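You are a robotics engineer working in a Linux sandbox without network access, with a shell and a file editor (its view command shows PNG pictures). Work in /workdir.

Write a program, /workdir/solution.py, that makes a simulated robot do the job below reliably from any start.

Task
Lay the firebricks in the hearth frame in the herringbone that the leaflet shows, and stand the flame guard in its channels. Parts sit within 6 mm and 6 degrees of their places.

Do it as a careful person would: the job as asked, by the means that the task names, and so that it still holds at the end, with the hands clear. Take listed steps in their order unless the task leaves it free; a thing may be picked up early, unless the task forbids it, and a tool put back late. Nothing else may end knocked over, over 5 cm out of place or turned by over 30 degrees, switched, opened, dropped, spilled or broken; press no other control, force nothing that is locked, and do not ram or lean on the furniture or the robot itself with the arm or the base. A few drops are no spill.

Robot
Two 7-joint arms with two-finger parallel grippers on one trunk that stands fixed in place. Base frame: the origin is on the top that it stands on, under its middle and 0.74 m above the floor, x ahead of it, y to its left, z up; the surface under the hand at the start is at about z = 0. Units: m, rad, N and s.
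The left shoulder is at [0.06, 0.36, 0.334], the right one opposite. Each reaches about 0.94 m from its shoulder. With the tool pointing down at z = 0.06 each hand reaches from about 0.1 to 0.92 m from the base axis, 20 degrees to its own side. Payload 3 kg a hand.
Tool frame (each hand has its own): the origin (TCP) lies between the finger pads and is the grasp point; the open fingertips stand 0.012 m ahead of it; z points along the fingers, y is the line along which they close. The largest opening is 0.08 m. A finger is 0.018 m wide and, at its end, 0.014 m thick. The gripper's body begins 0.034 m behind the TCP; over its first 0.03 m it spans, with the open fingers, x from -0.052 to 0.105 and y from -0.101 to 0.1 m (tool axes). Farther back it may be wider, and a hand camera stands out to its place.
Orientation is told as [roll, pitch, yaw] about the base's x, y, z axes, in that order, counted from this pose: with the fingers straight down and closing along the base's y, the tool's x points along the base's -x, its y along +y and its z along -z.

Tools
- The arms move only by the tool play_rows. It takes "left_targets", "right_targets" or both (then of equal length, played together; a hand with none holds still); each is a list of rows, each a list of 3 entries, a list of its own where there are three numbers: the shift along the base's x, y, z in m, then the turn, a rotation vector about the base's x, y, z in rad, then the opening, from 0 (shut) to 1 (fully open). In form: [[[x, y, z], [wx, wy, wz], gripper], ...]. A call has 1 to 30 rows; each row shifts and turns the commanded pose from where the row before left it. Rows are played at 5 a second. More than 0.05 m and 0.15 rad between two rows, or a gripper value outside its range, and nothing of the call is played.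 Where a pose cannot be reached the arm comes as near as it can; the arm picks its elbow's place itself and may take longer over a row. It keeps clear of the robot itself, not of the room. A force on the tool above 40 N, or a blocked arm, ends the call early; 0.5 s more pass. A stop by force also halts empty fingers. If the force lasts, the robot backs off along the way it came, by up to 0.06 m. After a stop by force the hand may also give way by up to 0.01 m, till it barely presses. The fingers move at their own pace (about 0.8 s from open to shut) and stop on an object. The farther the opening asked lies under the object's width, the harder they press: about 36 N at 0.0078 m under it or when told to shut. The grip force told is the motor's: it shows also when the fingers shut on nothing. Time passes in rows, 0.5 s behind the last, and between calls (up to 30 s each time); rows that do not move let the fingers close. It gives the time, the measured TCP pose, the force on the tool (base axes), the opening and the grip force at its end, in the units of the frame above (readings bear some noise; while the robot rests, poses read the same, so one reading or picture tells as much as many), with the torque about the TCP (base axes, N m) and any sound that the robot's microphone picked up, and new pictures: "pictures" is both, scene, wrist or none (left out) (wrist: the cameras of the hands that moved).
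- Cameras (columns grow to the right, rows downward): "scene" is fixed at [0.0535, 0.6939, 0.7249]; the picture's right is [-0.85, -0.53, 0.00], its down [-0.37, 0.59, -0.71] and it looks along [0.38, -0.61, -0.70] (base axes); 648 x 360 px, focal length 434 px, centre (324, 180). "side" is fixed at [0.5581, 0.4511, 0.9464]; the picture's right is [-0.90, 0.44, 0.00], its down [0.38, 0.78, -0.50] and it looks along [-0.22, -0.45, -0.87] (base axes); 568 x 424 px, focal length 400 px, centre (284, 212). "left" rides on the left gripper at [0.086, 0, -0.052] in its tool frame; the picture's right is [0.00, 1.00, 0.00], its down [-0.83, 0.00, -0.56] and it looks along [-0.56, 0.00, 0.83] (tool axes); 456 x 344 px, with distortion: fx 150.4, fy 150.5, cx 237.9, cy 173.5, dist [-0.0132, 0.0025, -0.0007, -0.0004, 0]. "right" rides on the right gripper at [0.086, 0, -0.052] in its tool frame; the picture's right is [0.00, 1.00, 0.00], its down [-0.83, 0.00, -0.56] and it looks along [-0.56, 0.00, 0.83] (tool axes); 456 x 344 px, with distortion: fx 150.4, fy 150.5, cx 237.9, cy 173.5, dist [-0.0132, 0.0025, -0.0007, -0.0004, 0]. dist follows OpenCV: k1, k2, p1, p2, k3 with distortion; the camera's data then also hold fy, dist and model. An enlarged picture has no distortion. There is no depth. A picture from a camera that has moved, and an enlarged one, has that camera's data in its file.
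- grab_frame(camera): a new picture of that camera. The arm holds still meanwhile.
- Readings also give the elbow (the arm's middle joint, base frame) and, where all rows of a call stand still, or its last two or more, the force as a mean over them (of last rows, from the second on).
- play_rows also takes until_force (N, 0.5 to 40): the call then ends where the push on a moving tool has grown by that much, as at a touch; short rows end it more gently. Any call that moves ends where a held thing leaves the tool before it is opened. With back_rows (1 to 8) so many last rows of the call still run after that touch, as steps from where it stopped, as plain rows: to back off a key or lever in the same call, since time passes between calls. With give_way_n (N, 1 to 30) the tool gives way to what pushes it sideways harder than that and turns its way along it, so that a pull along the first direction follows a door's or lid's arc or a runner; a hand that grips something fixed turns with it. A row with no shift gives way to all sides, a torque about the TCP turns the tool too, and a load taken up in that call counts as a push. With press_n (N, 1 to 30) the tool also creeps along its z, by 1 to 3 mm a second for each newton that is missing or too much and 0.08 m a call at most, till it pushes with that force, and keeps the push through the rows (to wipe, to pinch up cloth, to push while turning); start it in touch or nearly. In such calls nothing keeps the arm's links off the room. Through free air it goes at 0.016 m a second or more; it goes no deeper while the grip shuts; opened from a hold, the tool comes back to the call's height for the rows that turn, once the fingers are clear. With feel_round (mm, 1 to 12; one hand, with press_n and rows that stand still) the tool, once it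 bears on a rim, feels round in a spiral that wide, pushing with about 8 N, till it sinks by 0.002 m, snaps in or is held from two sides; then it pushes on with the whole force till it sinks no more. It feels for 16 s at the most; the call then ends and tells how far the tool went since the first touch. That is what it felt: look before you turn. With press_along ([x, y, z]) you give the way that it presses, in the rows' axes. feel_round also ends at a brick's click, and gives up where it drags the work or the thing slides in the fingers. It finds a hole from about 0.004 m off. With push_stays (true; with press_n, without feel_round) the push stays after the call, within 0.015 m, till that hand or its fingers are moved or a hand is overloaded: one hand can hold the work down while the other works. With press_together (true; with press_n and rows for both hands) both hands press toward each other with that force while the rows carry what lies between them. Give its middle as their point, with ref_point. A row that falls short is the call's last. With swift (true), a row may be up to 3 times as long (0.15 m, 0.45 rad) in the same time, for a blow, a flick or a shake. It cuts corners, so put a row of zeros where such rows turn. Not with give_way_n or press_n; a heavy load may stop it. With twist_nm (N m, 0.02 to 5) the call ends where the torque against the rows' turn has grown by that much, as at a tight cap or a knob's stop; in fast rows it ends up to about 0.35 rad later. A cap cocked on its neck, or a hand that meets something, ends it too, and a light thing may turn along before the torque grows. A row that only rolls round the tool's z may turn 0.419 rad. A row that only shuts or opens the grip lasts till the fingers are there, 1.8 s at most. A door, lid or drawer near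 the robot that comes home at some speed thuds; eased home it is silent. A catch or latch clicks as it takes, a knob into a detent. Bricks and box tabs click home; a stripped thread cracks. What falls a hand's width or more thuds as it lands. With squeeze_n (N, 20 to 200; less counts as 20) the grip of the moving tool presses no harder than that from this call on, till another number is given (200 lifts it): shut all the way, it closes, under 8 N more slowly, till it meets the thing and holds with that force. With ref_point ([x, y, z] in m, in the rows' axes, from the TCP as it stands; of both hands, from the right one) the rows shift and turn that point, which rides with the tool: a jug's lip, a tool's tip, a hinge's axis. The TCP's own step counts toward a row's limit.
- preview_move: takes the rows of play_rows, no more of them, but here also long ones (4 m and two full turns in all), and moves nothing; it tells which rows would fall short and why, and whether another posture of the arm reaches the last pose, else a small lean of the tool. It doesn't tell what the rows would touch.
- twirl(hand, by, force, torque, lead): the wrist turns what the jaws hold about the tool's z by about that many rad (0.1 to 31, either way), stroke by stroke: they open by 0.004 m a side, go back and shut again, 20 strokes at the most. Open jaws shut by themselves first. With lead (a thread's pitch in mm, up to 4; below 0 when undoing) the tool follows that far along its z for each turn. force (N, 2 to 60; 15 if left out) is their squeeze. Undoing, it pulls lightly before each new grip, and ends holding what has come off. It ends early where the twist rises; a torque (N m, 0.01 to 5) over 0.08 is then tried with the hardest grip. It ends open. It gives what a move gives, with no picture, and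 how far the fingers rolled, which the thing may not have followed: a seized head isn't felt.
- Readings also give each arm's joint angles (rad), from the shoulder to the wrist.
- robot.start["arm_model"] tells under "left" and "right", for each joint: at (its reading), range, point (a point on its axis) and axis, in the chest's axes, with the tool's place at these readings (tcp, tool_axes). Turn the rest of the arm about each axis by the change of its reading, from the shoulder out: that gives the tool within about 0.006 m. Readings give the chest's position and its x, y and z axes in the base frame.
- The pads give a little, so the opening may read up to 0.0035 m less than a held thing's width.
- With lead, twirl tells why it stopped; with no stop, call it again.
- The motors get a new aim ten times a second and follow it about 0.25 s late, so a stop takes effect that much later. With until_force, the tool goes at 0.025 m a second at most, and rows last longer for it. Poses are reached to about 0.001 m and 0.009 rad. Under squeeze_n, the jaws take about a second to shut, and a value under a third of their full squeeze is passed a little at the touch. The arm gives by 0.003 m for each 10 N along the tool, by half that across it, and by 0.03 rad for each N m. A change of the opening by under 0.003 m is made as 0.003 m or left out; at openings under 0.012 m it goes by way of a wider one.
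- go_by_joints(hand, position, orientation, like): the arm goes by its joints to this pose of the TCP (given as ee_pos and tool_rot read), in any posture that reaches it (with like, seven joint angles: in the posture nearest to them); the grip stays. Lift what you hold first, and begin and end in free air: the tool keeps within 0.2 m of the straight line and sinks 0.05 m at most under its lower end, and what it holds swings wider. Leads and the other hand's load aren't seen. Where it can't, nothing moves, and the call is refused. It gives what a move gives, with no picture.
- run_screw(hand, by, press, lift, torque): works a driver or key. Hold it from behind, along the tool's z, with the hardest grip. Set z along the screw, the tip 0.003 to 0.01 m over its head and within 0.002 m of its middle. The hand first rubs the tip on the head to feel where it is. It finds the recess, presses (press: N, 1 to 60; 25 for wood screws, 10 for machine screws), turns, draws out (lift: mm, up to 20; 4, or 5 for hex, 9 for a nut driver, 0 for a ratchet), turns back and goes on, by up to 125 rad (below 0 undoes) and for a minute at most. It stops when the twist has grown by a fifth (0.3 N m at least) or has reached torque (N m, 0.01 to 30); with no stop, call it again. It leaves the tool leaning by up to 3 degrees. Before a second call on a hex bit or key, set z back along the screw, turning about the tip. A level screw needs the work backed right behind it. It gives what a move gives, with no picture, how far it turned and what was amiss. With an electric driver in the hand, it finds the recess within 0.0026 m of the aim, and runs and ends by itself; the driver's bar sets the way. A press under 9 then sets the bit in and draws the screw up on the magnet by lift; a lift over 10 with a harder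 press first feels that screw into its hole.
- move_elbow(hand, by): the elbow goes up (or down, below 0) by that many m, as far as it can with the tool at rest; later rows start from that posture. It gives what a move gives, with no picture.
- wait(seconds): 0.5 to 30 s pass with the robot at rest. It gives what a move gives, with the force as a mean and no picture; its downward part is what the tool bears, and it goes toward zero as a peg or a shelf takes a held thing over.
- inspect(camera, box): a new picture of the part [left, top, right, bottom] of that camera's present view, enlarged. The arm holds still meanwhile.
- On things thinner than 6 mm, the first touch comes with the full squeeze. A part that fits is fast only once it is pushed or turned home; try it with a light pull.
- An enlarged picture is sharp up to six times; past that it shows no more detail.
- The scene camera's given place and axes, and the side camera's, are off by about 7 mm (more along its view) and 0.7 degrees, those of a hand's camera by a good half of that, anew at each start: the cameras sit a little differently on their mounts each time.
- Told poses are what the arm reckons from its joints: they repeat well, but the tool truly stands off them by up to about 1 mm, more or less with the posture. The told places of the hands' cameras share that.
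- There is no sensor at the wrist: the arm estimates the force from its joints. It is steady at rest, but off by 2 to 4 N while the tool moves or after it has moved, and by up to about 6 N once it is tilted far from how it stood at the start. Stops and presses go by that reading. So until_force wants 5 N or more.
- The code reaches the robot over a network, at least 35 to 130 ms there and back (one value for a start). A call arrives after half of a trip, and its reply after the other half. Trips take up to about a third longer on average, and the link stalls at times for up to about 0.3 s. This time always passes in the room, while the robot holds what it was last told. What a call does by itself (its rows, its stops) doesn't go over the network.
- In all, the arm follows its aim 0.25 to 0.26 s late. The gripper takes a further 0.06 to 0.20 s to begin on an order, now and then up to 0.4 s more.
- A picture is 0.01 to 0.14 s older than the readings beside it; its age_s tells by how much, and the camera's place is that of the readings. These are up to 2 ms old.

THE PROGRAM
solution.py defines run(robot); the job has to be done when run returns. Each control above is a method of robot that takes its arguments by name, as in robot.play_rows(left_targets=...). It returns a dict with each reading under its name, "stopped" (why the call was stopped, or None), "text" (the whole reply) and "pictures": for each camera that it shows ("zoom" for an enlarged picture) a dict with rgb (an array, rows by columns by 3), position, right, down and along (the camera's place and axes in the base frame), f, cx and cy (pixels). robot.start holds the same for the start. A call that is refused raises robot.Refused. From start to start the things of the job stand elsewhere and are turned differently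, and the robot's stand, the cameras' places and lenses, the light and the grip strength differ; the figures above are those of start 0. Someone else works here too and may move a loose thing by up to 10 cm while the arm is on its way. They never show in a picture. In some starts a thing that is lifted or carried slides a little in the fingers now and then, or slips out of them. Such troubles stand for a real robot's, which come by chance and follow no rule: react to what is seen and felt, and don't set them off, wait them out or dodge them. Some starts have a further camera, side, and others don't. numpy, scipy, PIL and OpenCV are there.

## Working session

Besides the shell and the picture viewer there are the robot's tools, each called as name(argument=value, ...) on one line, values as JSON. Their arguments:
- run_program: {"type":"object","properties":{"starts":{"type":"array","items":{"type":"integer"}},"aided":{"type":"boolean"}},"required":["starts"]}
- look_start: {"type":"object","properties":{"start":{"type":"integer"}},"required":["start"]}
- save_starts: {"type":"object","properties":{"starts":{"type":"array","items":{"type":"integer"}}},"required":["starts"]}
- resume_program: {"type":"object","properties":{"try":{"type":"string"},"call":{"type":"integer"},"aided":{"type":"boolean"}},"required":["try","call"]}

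Start 0 reads:
clock: 0.0
left_ee_pos: [0.5916, 0.2121, 0.2717]
left_tool_rot: [0.0, 0.0, 0.0]
left_wrist_force: [0.0, 0.0, 0.0]
left_torque: [0.0, 0.0, 0.0]
left_opening: 0.0801
left_gripper_force: 0.0
left_joint angles: [0.187, 0.079, 0.086, 2.135, -0.007, 0.929, 0.278]
left_elbow: [0.1629, 0.333, 0.6431]
right_ee_pos: [0.5963, -0.2894, 0.277]
right_tool_rot: [0.0, 0.0, 0.0]
right_wrist_force: [0.0, 0.0, 0.0]
right_torque: [0.0, 0.0, 0.0]
right_opening: 0.0801
right_gripper_force: 0.0
right_joint angles: [0.084, 0.04, 0.047, 2.168, -0.003, 0.932, 0.133]
right_elbow: [0.1551, -0.348, 0.6459]
chest position: [-0.0, 0.0001, 0.334]
chest axes: [[1.0, 0.0, 0.0], [0.0, 1.0, 0.0], [0.0, 0.0, 1.0]]
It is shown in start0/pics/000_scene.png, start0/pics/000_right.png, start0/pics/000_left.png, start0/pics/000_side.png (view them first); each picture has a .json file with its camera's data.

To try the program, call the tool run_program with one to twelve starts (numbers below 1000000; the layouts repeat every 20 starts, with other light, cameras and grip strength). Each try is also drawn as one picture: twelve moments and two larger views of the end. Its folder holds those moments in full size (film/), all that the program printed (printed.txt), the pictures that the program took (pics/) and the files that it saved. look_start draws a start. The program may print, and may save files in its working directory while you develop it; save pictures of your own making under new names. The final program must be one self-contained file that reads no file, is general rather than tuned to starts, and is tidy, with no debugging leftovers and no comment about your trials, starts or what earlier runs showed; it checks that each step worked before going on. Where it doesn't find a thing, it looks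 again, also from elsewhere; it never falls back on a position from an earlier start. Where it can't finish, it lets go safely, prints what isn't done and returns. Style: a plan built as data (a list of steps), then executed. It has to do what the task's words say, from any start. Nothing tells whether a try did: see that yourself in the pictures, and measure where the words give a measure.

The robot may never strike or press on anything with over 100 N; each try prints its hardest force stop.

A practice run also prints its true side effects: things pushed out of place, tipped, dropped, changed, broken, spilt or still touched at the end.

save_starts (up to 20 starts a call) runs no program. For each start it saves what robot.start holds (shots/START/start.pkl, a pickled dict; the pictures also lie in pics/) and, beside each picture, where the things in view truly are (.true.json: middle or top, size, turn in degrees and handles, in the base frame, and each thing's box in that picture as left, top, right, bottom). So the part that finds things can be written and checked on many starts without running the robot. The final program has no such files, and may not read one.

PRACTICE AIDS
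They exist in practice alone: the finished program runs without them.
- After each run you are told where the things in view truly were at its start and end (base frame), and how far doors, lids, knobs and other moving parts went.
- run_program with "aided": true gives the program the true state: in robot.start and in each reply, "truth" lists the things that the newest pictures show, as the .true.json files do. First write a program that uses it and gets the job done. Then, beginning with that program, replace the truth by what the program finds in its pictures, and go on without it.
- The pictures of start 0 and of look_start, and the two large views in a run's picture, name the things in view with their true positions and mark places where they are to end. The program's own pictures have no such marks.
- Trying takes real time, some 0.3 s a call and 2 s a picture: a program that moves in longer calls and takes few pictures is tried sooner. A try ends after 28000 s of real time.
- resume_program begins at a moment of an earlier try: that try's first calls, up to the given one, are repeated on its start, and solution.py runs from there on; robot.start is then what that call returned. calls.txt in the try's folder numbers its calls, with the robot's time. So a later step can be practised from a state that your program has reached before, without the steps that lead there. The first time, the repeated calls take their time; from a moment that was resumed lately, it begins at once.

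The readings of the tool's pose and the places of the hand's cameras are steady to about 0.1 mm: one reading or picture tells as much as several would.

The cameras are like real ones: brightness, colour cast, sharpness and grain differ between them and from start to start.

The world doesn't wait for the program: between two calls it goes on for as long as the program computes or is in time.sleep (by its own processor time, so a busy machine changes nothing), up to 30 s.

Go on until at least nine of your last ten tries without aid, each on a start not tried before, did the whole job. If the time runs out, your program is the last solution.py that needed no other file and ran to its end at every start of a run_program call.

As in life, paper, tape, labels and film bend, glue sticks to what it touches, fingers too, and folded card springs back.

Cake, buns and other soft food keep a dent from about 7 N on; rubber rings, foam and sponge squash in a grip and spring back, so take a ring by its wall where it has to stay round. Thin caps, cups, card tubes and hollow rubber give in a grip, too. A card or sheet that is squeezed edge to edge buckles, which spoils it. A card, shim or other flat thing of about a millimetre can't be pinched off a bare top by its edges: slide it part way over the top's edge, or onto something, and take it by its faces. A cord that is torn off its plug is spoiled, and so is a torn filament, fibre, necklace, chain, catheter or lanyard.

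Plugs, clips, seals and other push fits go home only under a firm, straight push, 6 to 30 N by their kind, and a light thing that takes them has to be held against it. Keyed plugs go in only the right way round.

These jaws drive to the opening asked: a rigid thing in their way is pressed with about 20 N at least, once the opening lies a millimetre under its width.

```bash
cd /workdir; ls -laR . | head -50; for f in start0/pics/*.json; do echo $f; cat $f; echo; done; nproc; free -g; python3 -V
```

```text
.:
total 16
drwxr-xr-x  4 agent agent 4096 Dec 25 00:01 .
drwxr-xr-x 22 root  root  4096 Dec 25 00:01 ..
drwxr-xr-x  2 agent agent 4096 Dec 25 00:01 pics
drwxr-xr-x  3 agent agent 4096 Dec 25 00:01 start0

./pics:
total 8
drwxr-xr-x 2 agent agent 4096 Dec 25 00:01 .
drwxr-xr-x 4 agent agent 4096 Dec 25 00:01 ..

./start0:
total 12
drwxr-xr-x 3 agent agent 4096 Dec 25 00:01 .
drwxr-xr-x 4 agent agent 4096 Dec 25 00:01 ..
drwxr-xr-x 2 agent agent 4096 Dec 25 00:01 pics

./start0/pics:
total 1176
drwxr-xr-x 2 agent agent   4096 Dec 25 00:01 .
drwxr-xr-x 3 agent agent   4096 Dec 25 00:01 ..
-rw-r--r-- 1 agent agent    275 Jan  1  1970 000_left.json
-rw-r--r-- 1 agent agent 224016 Jan  1  1970 000_left.png
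-rw-r--r-- 1 agent agent    277 Jan  1  1970 000_right.json
-rw-r--r-- 1 agent agent 205745 Jan  1  1970 000_right.png
-rw-r--r-- 1 agent agent    199 Jan  1  1970 000_scene.json
-rw-r--r-- 1 agent agent 315849 Jan  1  1970 000_scene.png
-rw-r--r-- 1 agent agent    197 Jan  1  1970 000_side.json
-rw-r--r-- 1 agent agent 422436 Jan  1  1970 000_side.png
start0/pics/000_left.json
{"position": [0.5052, 0.2126, 0.324], "right": [-0.0005, 1.0, -0.0011], "down": [0.8266, 0.001, 0.5628], "along": [0.5628, -0.0006, -0.8266], "f": 150.4, "cx": 237.9, "cy": 173.5, "fy": 150.5, "dist": [-0.0132, 0.0025, -0.0007, -0.0004, 0], "model": "radial", "age_s": 0.039}
start0/pics/000_right.json
{"position": [0.5105, -0.2901, 0.3288], "right": [0.0001, 1.0, -0.0006], "down": [0.8265, 0.0002, 0.5629], "along": [0.5629, -0.0006, -0.8265], "f": 150.4, "cx": 237.9, "cy": 173.5, "fy": 150.5, "dist": [-0.0132, 0.0025, -0.0007, -0.0004, 0], "model": "radial", "age_s": 0.034}
start0/pics/000_scene.json
{"position": [0.0535, 0.6939, 0.7249], "right": [-0.8473, -0.5312, 0.0], "down": [-0.3716, 0.5928, -0.7145], "along": [0.3795, -0.6054, -0.6996], "f": 433.8, "cx": 324.0, "cy": 180.0, "age_s": 0.073}
start0/pics/000_side.json
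{"position": [0.5581, 0.4511, 0.9464], "right": [-0.8963, 0.4434, 0.0], "down": [0.3849, 0.7781, -0.4964], "along": [-0.2201, -0.445, -0.8681], "f": 399.9, "cx": 284.0, "cy": 212.0, "age_s": 0.046}
2
               total        used        free      shared  buff/cache   available
Mem:               3           0           3           0           0           3
Swap:              0           0           0
Python 3.13.15
```

View /workdir/start0/pics/000_scene.png

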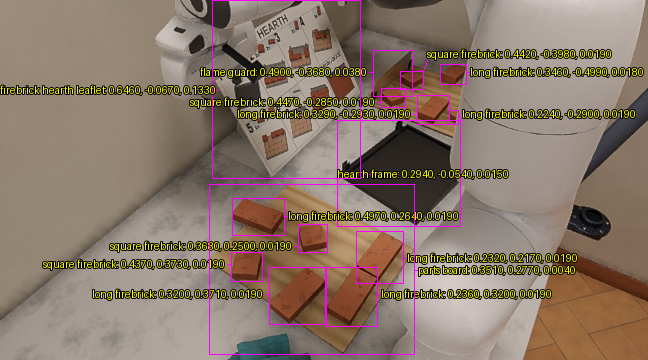

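View /workdir/start0/pics/000_side.png

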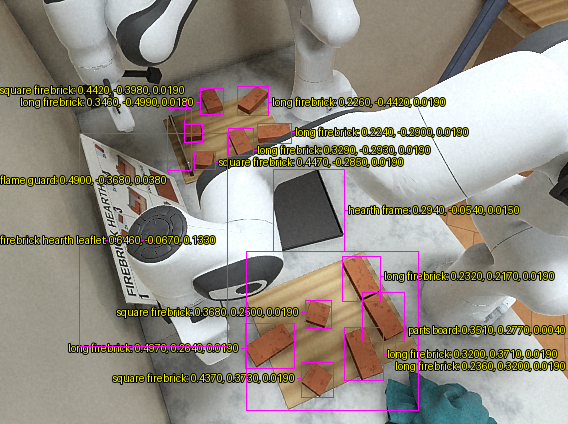

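View /workdir/start0/pics/000_left.png

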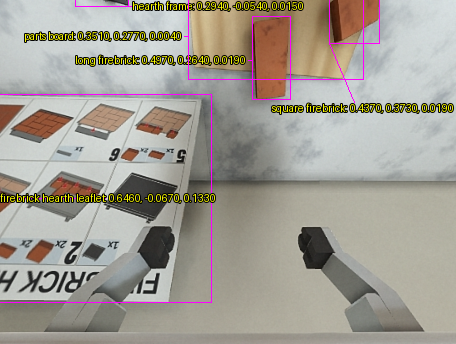

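View /workdir/start0/pics/000_right.png

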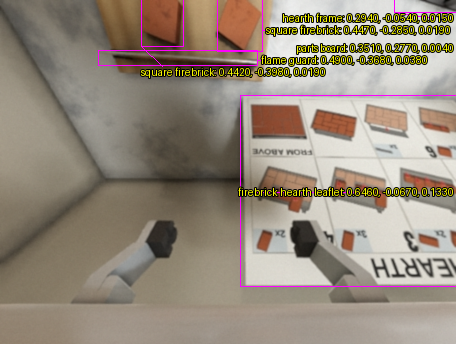

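save_starts(starts=[0,1,2,3,4,5,6,7,8,9,10,11,12,13,14,15,16,17,18,19])

```text
shots/0: start.pkl, pics/000_scene.true.json, pics/000_right.true.json, pics/000_left.true.json, pics/000_side.true.json
shots/1: start.pkl, pics/000_scene.true.json, pics/000_right.true.json, pics/000_left.true.json, pics/000_side.true.json
shots/2: start.pkl, pics/000_scene.true.json, pics/000_right.true.json, pics/000_left.true.json, pics/000_side.true.json
shots/3: start.pkl, pics/000_scene.true.json, pics/000_right.true.json, pics/000_left.true.json, pics/000_side.true.json
shots/4: start.pkl, pics/000_scene.true.json, pics/000_right.true.json, pics/000_left.true.json, pics/000_side.true.json
shots/5: start.pkl, pics/000_scene.true.json, pics/000_right.true.json, pics/000_left.true.json, pics/000_side.true.json
shots/6: start.pkl, pics/000_scene.true.json, pics/000_right.true.json, pics/000_left.true.json, pics/000_side.true.json
shots/7: start.pkl, pics/000_scene.true.json, pics/000_right.true.json, pics/000_left.true.json, pics/000_side.true.json
shots/8: start.pkl, pics/000_scene.true.json, pics/000_right.true.json, pics/000_left.true.json, pics/000_side.true.json
shots/9: start.pkl, pics/000_scene.true.json, pics/000_right.true.json, pics/000_left.true.json, pics/000_side.true.json
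shots/10: start.pkl, pics/000_scene.true.json, pics/000_right.true.json, pics/000_left.true.json, pics/000_side.true.json
shots/11: start.pkl, pics/000_scene.true.json, pics/000_right.true.json, pics/000_left.true.json, pics/000_side.true.json
shots/12: start.pkl, pics/000_scene.true.json, pics/000_right.true.json, pics/000_left.true.json, pics/000_side.true.json
shots/13: start.pkl, pics/000_scene.true.json, pics/000_right.true.json, pics/000_left.true.json, pics/000_side.true.json
shots/14: start.pkl, pics/000_scene.true.json, pics/000_right.true.json, pics/000_left.true.json, pics/000_side.true.json
shots/15: start.pkl, pics/000_scene.true.json, pics/000_right.true.json, pics/000_left.true.json, pics/000_side.true.json
shots/16: start.pkl, pics/000_scene.true.json, pics/000_right.true.json, pics/000_left.true.json, pics/000_side.true.json
shots/17: start.pkl, pics/000_scene.true.json, pics/000_right.true.json, pics/000_left.true.json, pics/000_side.true.json
shots/18: start.pkl, pics/000_scene.true.json, pics/000_right.true.json, pics/000_left.true.json, pics/000_side.true.json
shots/19: start.pkl, pics/000_scene.true.json, pics/000_right.true.json, pics/000_left.true.json, pics/000_side.true.json
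```

look_start(start=1)

```text
clock: 0.0
left_ee_pos: [0.5523, 0.2697, 0.3102]
left_tool_rot: [0.0, 0.0, 0.0]
left_wrist_force: [0.0, 0.0, 0.0]
left_torque: [0.0, 0.0, 0.0]
left_opening: 0.0802
left_gripper_force: 0.1
left_joint angles: [0.099, -0.115, 0.08, 2.262, 0.01, 0.993, 0.173]
left_elbow: [0.1042, 0.349, 0.6571]
right_ee_pos: [0.5119, -0.2912, 0.3011]
right_tool_rot: [0.0, 0.0, 0.0]
right_wrist_force: [0.0, 0.0, 0.0]
right_torque: [0.0, 0.0, 0.0]
right_opening: 0.0802
right_gripper_force: 0.1
right_joint angles: [0.072, -0.234, 0.077, 2.416, 0.023, 0.96, 0.133]
right_elbow: [0.066, -0.3531, 0.6601]
chest position: [-0.0001, -0.0001, 0.334]
chest axes: [[1.0, 0.0004, 0.0], [-0.0004, 1.0, 0.0], [0.0, 0.0, 1.0]]
pictures: runs/002_start1/pics/000_scene.png, runs/002_start1/pics/000_right.png, runs/002_start1/pics/000_left.png, runs/002_start1/pics/000_side.png
```

```bash
cd /workdir; ls -la shots/0 shots/0/pics; cat shots/0/pics/000_scene.true.json; echo; python3 -c "
import pickle
d=pickle.load(open('shots/0/start.pkl','rb'))
for k,v in d.items():
    if k=='pictures':
        for c,p in v.items(): print(c,{a:(b.shape if hasattr(b,'shape') and a=='rgb' else b) for a,b in p.items()})
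    else: print(k,repr(v))
"; pip list 2>/dev/null
```

```text
shots/0:
total 2328
drwxr-xr-x  3 agent agent    4096 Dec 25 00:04 .
drwxr-xr-x 22 agent agent    4096 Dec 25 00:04 ..
drwxr-xr-x  2 agent agent    4096 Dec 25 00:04 pics
-rw-r--r--  1 agent agent 2368743 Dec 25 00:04 start.pkl

shots/0/pics:
total 1160
drwxr-xr-x 2 agent agent   4096 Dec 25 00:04 .
drwxr-xr-x 3 agent agent   4096 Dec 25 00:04 ..
-rw-r--r-- 1 agent agent    275 Jan  1  1970 000_left.json
-rw-r--r-- 1 agent agent 221406 Jan  1  1970 000_left.png
-rw-r--r-- 1 agent agent   2500 Jan  1  1970 000_left.true.json
-rw-r--r-- 1 agent agent    277 Jan  1  1970 000_right.json
-rw-r--r-- 1 agent agent 200793 Jan  1  1970 000_right.png
-rw-r--r-- 1 agent agent   2529 Jan  1  1970 000_right.true.json
-rw-r--r-- 1 agent agent    199 Jan  1  1970 000_scene.json
-rw-r--r-- 1 agent agent 299410 Jan  1  1970 000_scene.png
-rw-r--r-- 1 agent agent   2792 Jan  1  1970 000_scene.true.json
-rw-r--r-- 1 agent agent    197 Jan  1  1970 000_side.json
-rw-r--r-- 1 agent agent 413276 Jan  1  1970 000_side.png
-rw-r--r-- 1 agent agent   2828 Jan  1  1970 000_side.true.json
{"time_s": 0.0, "things": [{"name": "hearth frame", "centre": [0.294, -0.054, 0.015], "size": [0.259, 0.227, 0.03], "yaw": -101.0, "tilt": 0, "foot_top_z": [0.0, 0.03], "box": [337, 120, 460, 226]}, {"name": "long firebrick", "centre": [0.346, -0.499, 0.018], "size": [0.099, 0.049, 0.022], "yaw": 86.0, "tilt": 8, "foot_top_z": [0.0, 0.036], "box": [440, 64, 466, 84]}, {"name": "square firebrick", "centre": [0.442, -0.398, 0.019], "size": [0.049, 0.049, 0.022], "yaw": 72.0, "tilt": 0, "foot_top_z": [0.008, 0.03], "box": [400, 71, 423, 89]}, {"name": "long firebrick", "centre": [0.329, -0.293, 0.019], "size": [0.099, 0.049, 0.022], "yaw": -93.0, "tilt":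 0, "foot_top_z": [0.008, 0.03], "box": [417, 95, 449, 124]}, {"name": "square firebrick", "centre": [0.447, -0.285, 0.019], "size": [0.049, 0.049, 0.022], "yaw": -30.0, "tilt": 0, "foot_top_z": [0.008, 0.03], "box": [381, 88, 405, 107]}, {"name": "long firebrick", "centre": [0.226, -0.442, 0.019], "size": [0.099, 0.049, 0.022], "yaw": 28.0, "tilt": 0, "foot_top_z": [0.008, 0.03]}, {"name": "long firebrick", "centre": [0.224, -0.29, 0.019], "size": [0.099, 0.049, 0.022], "yaw": -18.0, "tilt": 0, "foot_top_z": [0.008, 0.03], "box": [449, 110, 458, 124]}, {"name": "long firebrick", "centre": [0.32, 0.371, 0.019], "size": [0.099, 0.049, 0.022], "yaw": 82.0, "tilt": 0, "foot_top_z": [0.008, 0.03], "box": [269, 267, 325, 324]}, {"name": "long firebrick", "centre": [0.497, 0.264, 0.019], "size": [0.099, 0.049, 0.022], "yaw": -173.0, "tilt": 0, "foot_top_z": [0.008, 0.03], "box": [232, 198, 284, 235]}, {"name": "long firebrick", "centre": [0.232, 0.217, 0.019], "size": [0.099, 0.049, 0.022], "yaw": -93.0, "tilt": 0, "foot_top_z": [0.008, 0.03], "box": [356, 231, 403, 283]}, {"name": "square firebrick", "centre": [0.368, 0.25, 0.019], "size": [0.049, 0.049, 0.022], "yaw": -135.0, "tilt": 0, "foot_top_z": [0.008, 0.03], "box": [298, 224, 327, 252]}, {"name": "square firebrick", "centre": [0.437, 0.373, 0.019], "size": [0.049, 0.049, 0.022], "yaw": -152.0, "tilt": 0, "foot_top_z": [0.008, 0.03], "box": [231, 252, 262, 281]}, {"name": "long firebrick", "centre": [0.236, 0.32, 0.019], "size": [0.099, 0.049, 0.022], "yaw": -91.0, "tilt": 0, "foot_top_z": [0.008, 0.03], "box": [326, 267, 377, 326]}, {"name": "flame guard", "centre": [0.49, -0.368, 0.038], "size": [0.22, 0.003, 0.06], "yaw": -93.0, "tilt": 0, "foot_top_z": [0.008, 0.068], "box": [373, 50, 412, 96]}, {"name": "firebrick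 hearth leaflet", "centre": [0.646, -0.067, 0.133], "size": [0.42, 0.193, 0.265], "yaw": -91.0, "tilt": 0, "foot_top_z": [0.0, 0.265], "box": [212, 0, 360, 178]}, {"name": "parts board", "centre": [0.351, 0.277, 0.004], "size": [0.26, 0.32, 0.008], "yaw": -93.0, "tilt": 0, "foot_top_z": [0.0, 0.008], "box": [209, 184, 414, 354]}]}
stopped None
text 'clock: 0.0\nleft_ee_pos: [0.5916, 0.2121, 0.2717]\nleft_tool_rot: [0.0, 0.0, 0.0]\nleft_wrist_force: [0.0, 0.0, 0.0]\nleft_torque: [0.0, 0.0, 0.0]\nleft_opening: 0.0801\nleft_gripper_force: 0.0\nleft_joint angles: [0.187, 0.079, 0.086, 2.135, -0.007, 0.929, 0.278]\nleft_elbow: [0.1629, 0.333, 0.6431]\nright_ee_pos: [0.5963, -0.2894, 0.277]\nright_tool_rot: [0.0, 0.0, 0.0]\nright_wrist_force: [0.0, 0.0, 0.0]\nright_torque: [0.0, 0.0, 0.0]\nright_opening: 0.0801\nright_gripper_force: 0.0\nright_joint angles: [0.084, 0.04, 0.047, 2.168, -0.003, 0.932, 0.133]\nright_elbow: [0.1551, -0.348, 0.6459]\nchest position: [-0.0, 0.0001, 0.334]\nchest axes: [[1.0, 0.0, 0.0], [0.0, 1.0, 0.0], [0.0, 0.0, 1.0]]'
clock 0.0
left_ee_pos [0.5916, 0.2121, 0.2717]
left_tool_rot [0.0, 0.0, 0.0]
left_wrist_force [0.0, 0.0, 0.0]
left_torque [0.0, 0.0, 0.0]
left_opening 0.0801
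left_gripper_force 0.0
left_joint angles [0.187, 0.079, 0.086, 2.135, -0.007, 0.929, 0.278]
left_elbow [0.1629, 0.333, 0.6431]
right_ee_pos [0.5963, -0.2894, 0.277]
right_tool_rot [0.0, 0.0, 0.0]
right_wrist_force [0.0, 0.0, 0.0]
right_torque [0.0, 0.0, 0.0]
right_opening 0.0801
right_gripper_force 0.0
right_joint angles [0.084, 0.04, 0.047, 2.168, -0.003, 0.932, 0.133]
right_elbow [0.1551, -0.348, 0.6459]
chest position [-0.0, 0.0001, 0.334]
chest axes [[1.0, 0.0, 0.0], [0.0, 1.0, 0.0], [0.0, 0.0, 1.0]]
scene {'position': array([0.0535, 0.6939, 0.7249]), 'right': array([-0.8473, -0.5312,  0.    ]), 'down': array([-0.3716,  0.5928, -0.7145]), 'along': array([ 0.3795, -0.6054, -0.6996]), 'f': 433.8, 'cx': 324.0, 'cy': 180.0, 'age_s': 0.073, 'rgb': (360, 648, 3)}
right {'position': array([ 0.5105, -0.2901,  0.3288]), 'right': array([ 1.e-04,  1.e+00, -6.e-04]), 'down': array([8.265e-01, 2.000e-04, 5.629e-01]), 'along': array([ 5.629e-01, -6.000e-04, -8.265e-01]), 'f': 150.4, 'cx': 237.9, 'cy': 173.5, 'fy': 150.5, 'dist': array([-0.0132,  0.0025, -0.0007, -0.0004,  0.    ]), 'model': 'radial', 'age_s': 0.034, 'rgb': (344, 456, 3)}
left {'position': array([0.5052, 0.2126, 0.324 ]), 'right': array([-5.0e-04,  1.0e+00, -1.1e-03]), 'down': array([0.8266, 0.001 , 0.5628]), 'along': array([ 5.628e-01, -6.000e-04, -8.266e-01]), 'f': 150.4, 'cx': 237.9, 'cy': 173.5, 'fy': 150.5, 'dist': array([-0.0132,  0.0025, -0.0007, -0.0004,  0.    ]), 'model': 'radial', 'age_s': 0.039, 'rgb': (344, 456, 3)}
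side {'position': array([0.5581, 0.4511, 0.9464]), 'right': array([-0.8963,  0.4434,  0.    ]), 'down': array([ 0.3849,  0.7781, -0.4964]), 'along': array([-0.2201, -0.445 , -0.8681]), 'f': 399.9, 'cx': 284.0, 'cy': 212.0, 'age_s': 0.046, 'rgb': (424, 568, 3)}
arm_model {'left': {'at': [0.1871, 0.07819, 0.08535, 2.13471, -0.0075, 0.92852, 0.27698], 'range': [[-2.86234, 2.86234], [-1.72788, 1.72788], [-2.86234, 2.86234], [0.10472, 3.03687], [-2.86234, 2.86234], [-0.57596, 3.12414], [-3.64774, 2.07694]], 'point': [[0.06, 0.36, 0.0], [0.06, 0.36, 0.0], [0.0843, 0.3554, 0.3151], [0.1635, 0.3332, 0.3086], [0.507, 0.2362, 0.1448], [0.507, 0.2362, 0.1448], [0.5917, 0.2121, 0.0378]], 'axis': [[0.0, 0.0, -1.0], [0.186, 0.9825, 0.0], [-0.0768, 0.0145, -0.9969], [0.2689, 0.9631, -0.0067], [-0.7704, 0.2193, 0.5987], [0.2733, 0.9619, -0.0007], [-0.0002, 0.0007, 1.0]], 'slides': [False, False, False, False, False, False, False], 'tcp': [0.5917, 0.212, -0.0622], 'tool_axes': [[-1.0, -0.0002, -0.0002], [-0.0002, 1.0, -0.0007], [0.0002, -0.0007, -1.0]]}, 'right': {'at': [0.08343, 0.04102, 0.04765, 2.1677, -0.00279, 0.9327, 0.13317], 'range': [[-2.86234, 2.86234], [-1.72788, 1.72788], [-2.86234, 2.86234], [0.10472, 3.03687], [-2.86234, 2.86234], [-0.57596, 3.12414], [-3.64774, 2.07694]], 'point': [[0.06, -0.36, 0.0], [0.06, -0.36, 0.0], [0.0729, -0.3589, 0.3158], [0.1546, -0.3481, 0.3124], [0.5091, -0.3011, 0.15], [0.5091, -0.3011, 0.15], [0.5964, -0.2895, 0.043]], 'axis': [[0.0, 0.0, 1.0], [-0.0834, 0.9965, 0.0], [0.0408, 0.0034, 0.9992], [-0.1307, 0.9914, 0.0019], [0.7963, 0.1061, -0.5955], [-0.1324, 0.9912, -0.0003], [0.0002, -0.0003, -1.0]], 'slides': [False, False, False, False, False, False, False], 'tcp': [0.5964, -0.2895, -0.057], 'tool_axes': [[-1.0, 0.0004, -0.0002], [0.0004, 1.0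, -0.0003], [0.0002, -0.0003, -1.0]]}}
```

View /workdir/runs/002_start1/pics/000_scene.png

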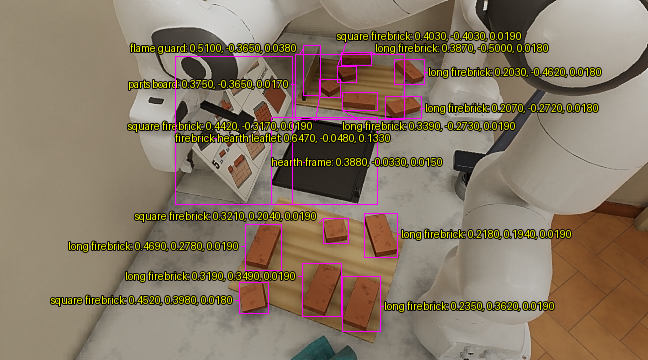

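```bash
cd /workdir; python3 -c "
import json,glob,pickle
for s in range(20):
    th={}
    for f in sorted(glob.glob(f'shots/{s}/pics/*.true.json')):
        for t in json.load(open(f))['things']:
            th[(t['name'],tuple(t['centre']))]=t
    d=pickle.load(open(f'shots/{s}/start.pkl','rb'))
    print('---',s,list(d['pictures']),d['left_ee_pos'],d['right_ee_pos'],[ (c,p['rgb'].shape,round(p['f'])) for c,p in d['pictures'].items()])
    for k in sorted(th):
        t=th[k]; print('   ',t['name'][:14].ljust(14),t['centre'],t['size'] if 'brick' not in t['name'][-6:] else '',t['yaw'],t['tilt'] or '', {a:b for a,b in t.items() if a not in ('name','centre','size','yaw','tilt','box','foot_top_z')} or '')
" | head -150; python3 -c "
import scipy,cv2,numpy,PIL;print(scipy.__version__,cv2.__version__,numpy.__version__,PIL.__version__)"
```

```text
--- 0 ['scene', 'right', 'left', 'side'] [0.5916, 0.2121, 0.2717] [0.5963, -0.2894, 0.277] [('scene', (360, 648, 3), 434), ('right', (344, 456, 3), 150), ('left', (344, 456, 3), 150), ('side', (424, 568, 3), 400)]
    firebrick hear [0.646, -0.067, 0.133] [0.42, 0.193, 0.265] -91.0  
    flame guard    [0.49, -0.368, 0.038] [0.22, 0.003, 0.06] -93.0  
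    hearth frame   [0.294, -0.054, 0.015] [0.259, 0.227, 0.03] -101.0  
    long firebrick [0.224, -0.29, 0.019]  -18.0  
    long firebrick [0.226, -0.442, 0.019]  28.0  
    long firebrick [0.232, 0.217, 0.019]  -93.0  
    long firebrick [0.236, 0.32, 0.019]  -91.0  
    long firebrick [0.32, 0.371, 0.019]  82.0  
    long firebrick [0.329, -0.293, 0.019]  -93.0  
    long firebrick [0.346, -0.499, 0.018]  86.0 8 
    long firebrick [0.497, 0.264, 0.019]  -173.0  
    parts board    [0.351, 0.277, 0.004] [0.26, 0.32, 0.008] -93.0  
    square firebri [0.368, 0.25, 0.019]  -135.0  
    square firebri [0.437, 0.373, 0.019]  -152.0  
    square firebri [0.442, -0.398, 0.019]  72.0  
    square firebri [0.447, -0.285, 0.019]  -30.0  
--- 1 ['scene', 'right', 'left', 'side'] [0.5523, 0.2697, 0.3102] [0.5119, -0.2912, 0.3011] [('scene', (360, 648, 3), 402), ('right', (344, 456, 3), 150), ('left', (344, 456, 3), 150), ('side', (424, 568, 3), 522)]
    firebrick hear [0.647, -0.048, 0.133] [0.42, 0.193, 0.265] -90.0  
    flame guard    [0.51, -0.365, 0.038] [0.22, 0.003, 0.06] -90.0  
    hearth frame   [0.388, -0.033, 0.015] [0.259, 0.227, 0.03] 87.0  
    long firebrick [0.203, -0.462, 0.018]  -48.0 8 
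    long firebrick [0.207, -0.272, 0.018]  40.0 8 
    long firebrick [0.218, 0.194, 0.019]  -67.0  
    long firebrick [0.235, 0.362, 0.019]  -99.0  
    long firebrick [0.319, 0.349, 0.019]  -99.0  
    long firebrick [0.339, -0.273, 0.019]  -177.0  
    long firebrick [0.387, -0.5, 0.018]  13.0 13 
    long firebrick [0.469, 0.278, 0.019]  -92.0  
    parts board    [0.375, -0.365, 0.017] [0.26, 0.32, 0.034] -90.0  
    square firebri [0.321, 0.204, 0.019]  -158.0  
    square firebri [0.403, -0.403, 0.019]  35.0  
    square firebri [0.442, -0.317, 0.019]  -36.0  
    square firebri [0.452, 0.398, 0.018]  -155.0 13 
--- 2 ['scene', 'right', 'left', 'side'] [0.548, 0.0842, 0.2929] [0.4993, -0.2999, 0.2969] [('scene', (360, 648, 3), 415), ('right', (344, 456, 3), 150), ('left', (344, 456, 3), 150), ('side', (424, 568, 3), 575)]
    firebrick hear [0.652, -0.097, 0.133] [0.42, 0.193, 0.265] -90.0  
    flame guard    [0.484, -0.391, 0.038] [0.22, 0.003, 0.06] -83.0  
    hearth frame   [0.34, -0.091, 0.015] [0.259, 0.227, 0.03] 6.0  
    long firebrick [0.22, -0.418, 0.019]  170.0  
    long firebrick [0.224, -0.294, 0.019]  171.0  
    long firebrick [0.246, 0.236, 0.019]  0.0  
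    long firebrick [0.27, 0.128, 0.019]  -129.0  
    long firebrick [0.313, -0.345, 0.019]  -83.0  
    long firebrick [0.328, -0.476, 0.019]  -83.0  
    long firebrick [0.345, 0.281, 0.019]  -90.0  
    long firebrick [0.441, 0.24, 0.019]  10.0  
    parts board    [0.35, -0.407, 0.017] [0.26, 0.32, 0.034] -83.0  
    square firebri [0.276, 0.314, 0.019]  -16.0  
    square firebri [0.385, -0.343, 0.019]  -24.0  
    square firebri [0.441, -0.468, 0.019]  164.0  
    square firebri [0.49, 0.123, 0.019]  166.0  
--- 3 ['scene', 'right', 'left', 'side'] [0.6376, 0.2022, 0.3308] [0.4974, -0.2396, 0.296] [('scene', (360, 648, 3), 494), ('right', (344, 456, 3), 150), ('left', (344, 456, 3), 150), ('side', (424, 568, 3), 486)]
    firebrick hear [0.646, -0.041, 0.133] [0.42, 0.193, 0.265] -91.0  
    flame guard    [0.51, -0.365, 0.038] [0.22, 0.003, 0.06] -90.0  
    hearth frame   [0.355, -0.08, 0.015] [0.259, 0.227, 0.03] 176.0  
    long firebrick [0.209, 0.212, 0.019]  -146.0  
    long firebrick [0.216, -0.273, 0.019]  154.0  
    long firebrick [0.248, 0.335, 0.019]  -71.0  
    long firebrick [0.249, -0.411, 0.019]  160.0  
    long firebrick [0.345, -0.299, 0.019]  -90.0  
    long firebrick [0.36, -0.503, 0.017]  -5.0 14 
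    long firebrick [0.365, 0.324, 0.019]  -47.0  
    long firebrick [0.502, 0.354, 0.019]  -121.0  
    parts board    [0.375, -0.365, 0.017] [0.26, 0.32, 0.034] -90.0  
    square firebri [0.42, 0.205, 0.019]  168.0  
    square firebri [0.427, -0.293, 0.019]  -168.0  
    square firebri [0.43, -0.415, 0.019]  -90.0  
    square firebri [0.502, 0.241, 0.019]  27.0  
--- 4 ['scene', 'right', 'left', 'side'] [0.6572, 0.194, 0.2702] [0.4963, -0.2731, 0.2619] [('scene', (360, 648, 3), 369), ('right', (344, 456, 3), 150), ('left', (344, 456, 3), 150), ('side', (424, 568, 3), 520)]
    firebrick hear [0.645, -0.066, 0.133] [0.42, 0.193, 0.265] -91.0  
    flame guard    [0.493, -0.384, 0.038] [0.22, 0.003, 0.06] -93.0  
    hearth frame   [0.378, -0.042, 0.015] [0.259, 0.227, 0.03] -87.0  
    long firebrick [0.208, -0.284, 0.019]  -94.0  
    long firebrick [0.208, 0.286, 0.018]  92.0 16 
    long firebrick [0.219, -0.474, 0.019]  152.0  
    long firebrick [0.24, 0.161, 0.019]  -156.0  
    long firebrick [0.332, -0.309, 0.019]  -93.0  
    long firebrick [0.35, -0.502, 0.019]  -79.0  
    long firebrick [0.35, 0.348, 0.019]  7.0  
    long firebrick [0.528, 0.232, 0.019]  -76.0  
    parts board    [0.359, -0.376, 0.017] [0.26, 0.32, 0.034] -93.0  
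    square firebri [0.406, -0.313, 0.019]  39.0  
    square firebri [0.439, -0.46, 0.019]  -22.0  
    square firebri [0.44, 0.202, 0.019]  -31.0  
    square firebri [0.474, 0.336, 0.019]  -150.0  
--- 5 ['scene', 'right', 'left', 'side'] [0.5398, 0.1207, 0.3129] [0.5246, -0.3569, 0.3003] [('scene', (360, 648, 3), 385), ('right', (344, 456, 3), 150), ('left', (344, 456, 3), 150), ('side', (424, 568, 3), 491)]
    firebrick hear [0.641, -0.05, 0.133] [0.42, 0.193, 0.265] -90.0  
    flame guard    [0.51, -0.365, 0.038] [0.22, 0.003, 0.06] -90.0  
    hearth frame   [0.339, -0.052, 0.015] [0.259, 0.227, 0.03] 7.0  
    long firebrick [0.207, -0.448, 0.018]  130.0 8 
    long firebrick [0.222, 0.192, 0.019]  169.0  
    long firebrick [0.26, -0.299, 0.019]  -90.0  
    long firebrick [0.336, 0.339, 0.019]  -66.0  
    long firebrick [0.345, -0.431, 0.019]  -90.0  
    long firebrick [0.348, -0.317, 0.019]  96.0  
    long firebrick [0.426, 0.224, 0.019]  101.0  
    long firebrick [0.524, 0.301, 0.019]  -178.0  
    parts board    [0.375, -0.365, 0.017] [0.26, 0.32, 0.034] -90.0  
    square firebri [0.43, -0.415, 0.019]  -90.0  
    square firebri [0.43, -0.315, 0.019]  -90.0  
    square firebri [0.502, 0.385, 0.019]  -152.0  
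    square firebri [0.54, 0.226, 0.018]  19.0 15 
--- 6 ['scene', 'right', 'left', 'side'] [0.5784, 0.1466, 0.3103] [0.5898, -0.3627, 0.2541] [('scene', (360, 648, 3), 494), ('right', (344, 456, 3), 150), ('left', (344, 456, 3), 150), ('side', (424, 568, 3), 404)]
    firebrick hear [0.641, -0.1, 0.133] [0.42, 0.193, 0.265] -90.0  
    flame guard    [0.494, -0.458, 0.038] [0.22, 0.003, 0.06] -96.0  
    hearth frame   [0.338, -0.093, 0.015] [0.259, 0.227, 0.03] 170.0  
    long firebrick [0.214, 0.218, 0.019]  174.0  
    long firebrick [0.237, -0.329, 0.019]  -71.0  
    long firebrick [0.239, -0.498, 0.019]  -96.0  
    long firebrick [0.272, 0.325, 0.019]  -92.0  
    long firebrick [0.325, -0.493, 0.019]  49.0  
    long firebrick [0.334, 0.184, 0.019]  -92.0  
    long firebrick [0.337, -0.375, 0.019]  -96.0  
    long firebrick [0.423, 0.326, 0.019]  154.0  
    parts board    [0.36, -0.444, 0.017] [0.26, 0.32, 0.034] -96.0  
    square firebri [0.418, -0.527, 0.019]  -71.0  
    square firebri [0.427, 0.23, 0.019]  96.0  
    square firebri [0.445, -0.4, 0.019]  -171.0  
    square firebri [0.516, 0.209, 0.019]  46.0  
--- 7 ['scene', 'right', 'left', 'side'] [0.5072, 0.2293, 0.2734] [0.531, -0.3098, 0.2576] [('scene', (360, 648, 3), 407), ('right', (344, 456, 3), 150), ('left', (344, 456, 3), 150), ('side', (424, 568, 3), 543)]
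    flame guard    [0.507, -0.375, 0.038] [0.22, 0.003, 0.06] -89.0  
    hearth frame   [0.342, -0.042, 0.015] [0.259, 0.227, 0.03] 8.0  
    long firebrick [0.215, -0.471, 0.019]  -163.0  
    long firebrick [0.217, 0.217, 0.019]  -154.0  
    long firebrick [0.237, -0.277, 0.019]  -129.0  
    long firebrick [0.249, 0.325, 0.019]  -86.0  
    long firebrick [0.342, -0.311, 0.019]  -89.0  
    long firebrick [0.343, -0.442, 0.019]  -89.0  
    long firebrick [0.345, 0.199, 0.019]  -90.0  
    long firebrick [0.492, 0.391, 0.019]  -140.0  
    parts board    [0.372, -0.376, 0.017] [0.26, 0.32, 0.034] -89.0  
    parts board    [0.375, 0.265, 0.004] [0.26, 0.32, 0.008] -90.0  
    square firebri [0.427, -0.326, 0.019]  -89.0  
    square firebri [0.431, -0.473, 0.019]  90.0  
    square firebri [0.523, 0.208, 0.019]  91.0  
    square firebri [0.546, 0.29, 0.017]  79.0 13 
--- 8 ['scene', 'right', 'left', 'side'] [0.6522, 0.2407, 0.3234] [0.5847, -0.3784, 0.3292] [('scene', (360, 648, 3), 494), ('right', (344, 456, 3), 150), ('left', (344, 456, 3), 150), ('side', (424, 568, 3), 389)]
    firebrick hear [0.641, -0.05, 0.133] [0.42, 0.193, 0.265] -90.0  
    flame guard    [0.493, -0.354, 0.038] [0.22, 0.003, 0.06] -87.0  
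    hearth frame   [0.35, -0.06, 0.015] [0.259, 0.227, 0.03] 98.0  
    long firebrick [0.215, -0.439, 0.019]  139.0  
    long firebrick [0.226, 0.356, 0.019]  62.0  
    long firebrick [0.24, -0.302, 0.019]  -87.0  
    long firebrick [0.241, 0.198, 0.019]  34.0  
    long firebrick [0.325, -0.297, 0.019]  -87.0  
    long firebrick [0.331, 0.354, 0.019]  -92.0  
    long firebrick [0.353, -0.464, 0.019]  -26.0  
    long firebrick [0.544, 0.244, 0.016]  123.0 6 
    parts board    [0.359, -0.361, 0.017] [0.26, 0.32, 0.034] -87.0  
    square firebri [0.349, 0.191, 0.019]  -148.0  
1.16.1 4.12.0 2.3.5 12.3.0Exception ignored on flushing sys.stdout:
BrokenPipeError: [Errno 32] Broken pipe
```

```bash
cd /workdir; mkdir -p tmp; python3 -c "
import cv2,numpy as np
ims=[cv2.imread(f'shots/{s}/pics/000_scene.png') for s in range(20)]
ims=[cv2.resize(i,(486,270),interpolation=cv2.INTER_AREA) for i in ims]
cv2.imwrite('tmp/m.png',np.vstack([np.hstack(ims[r*4:r*4+4]) for r in range(5)]))
"
```

```text
(no output)
```

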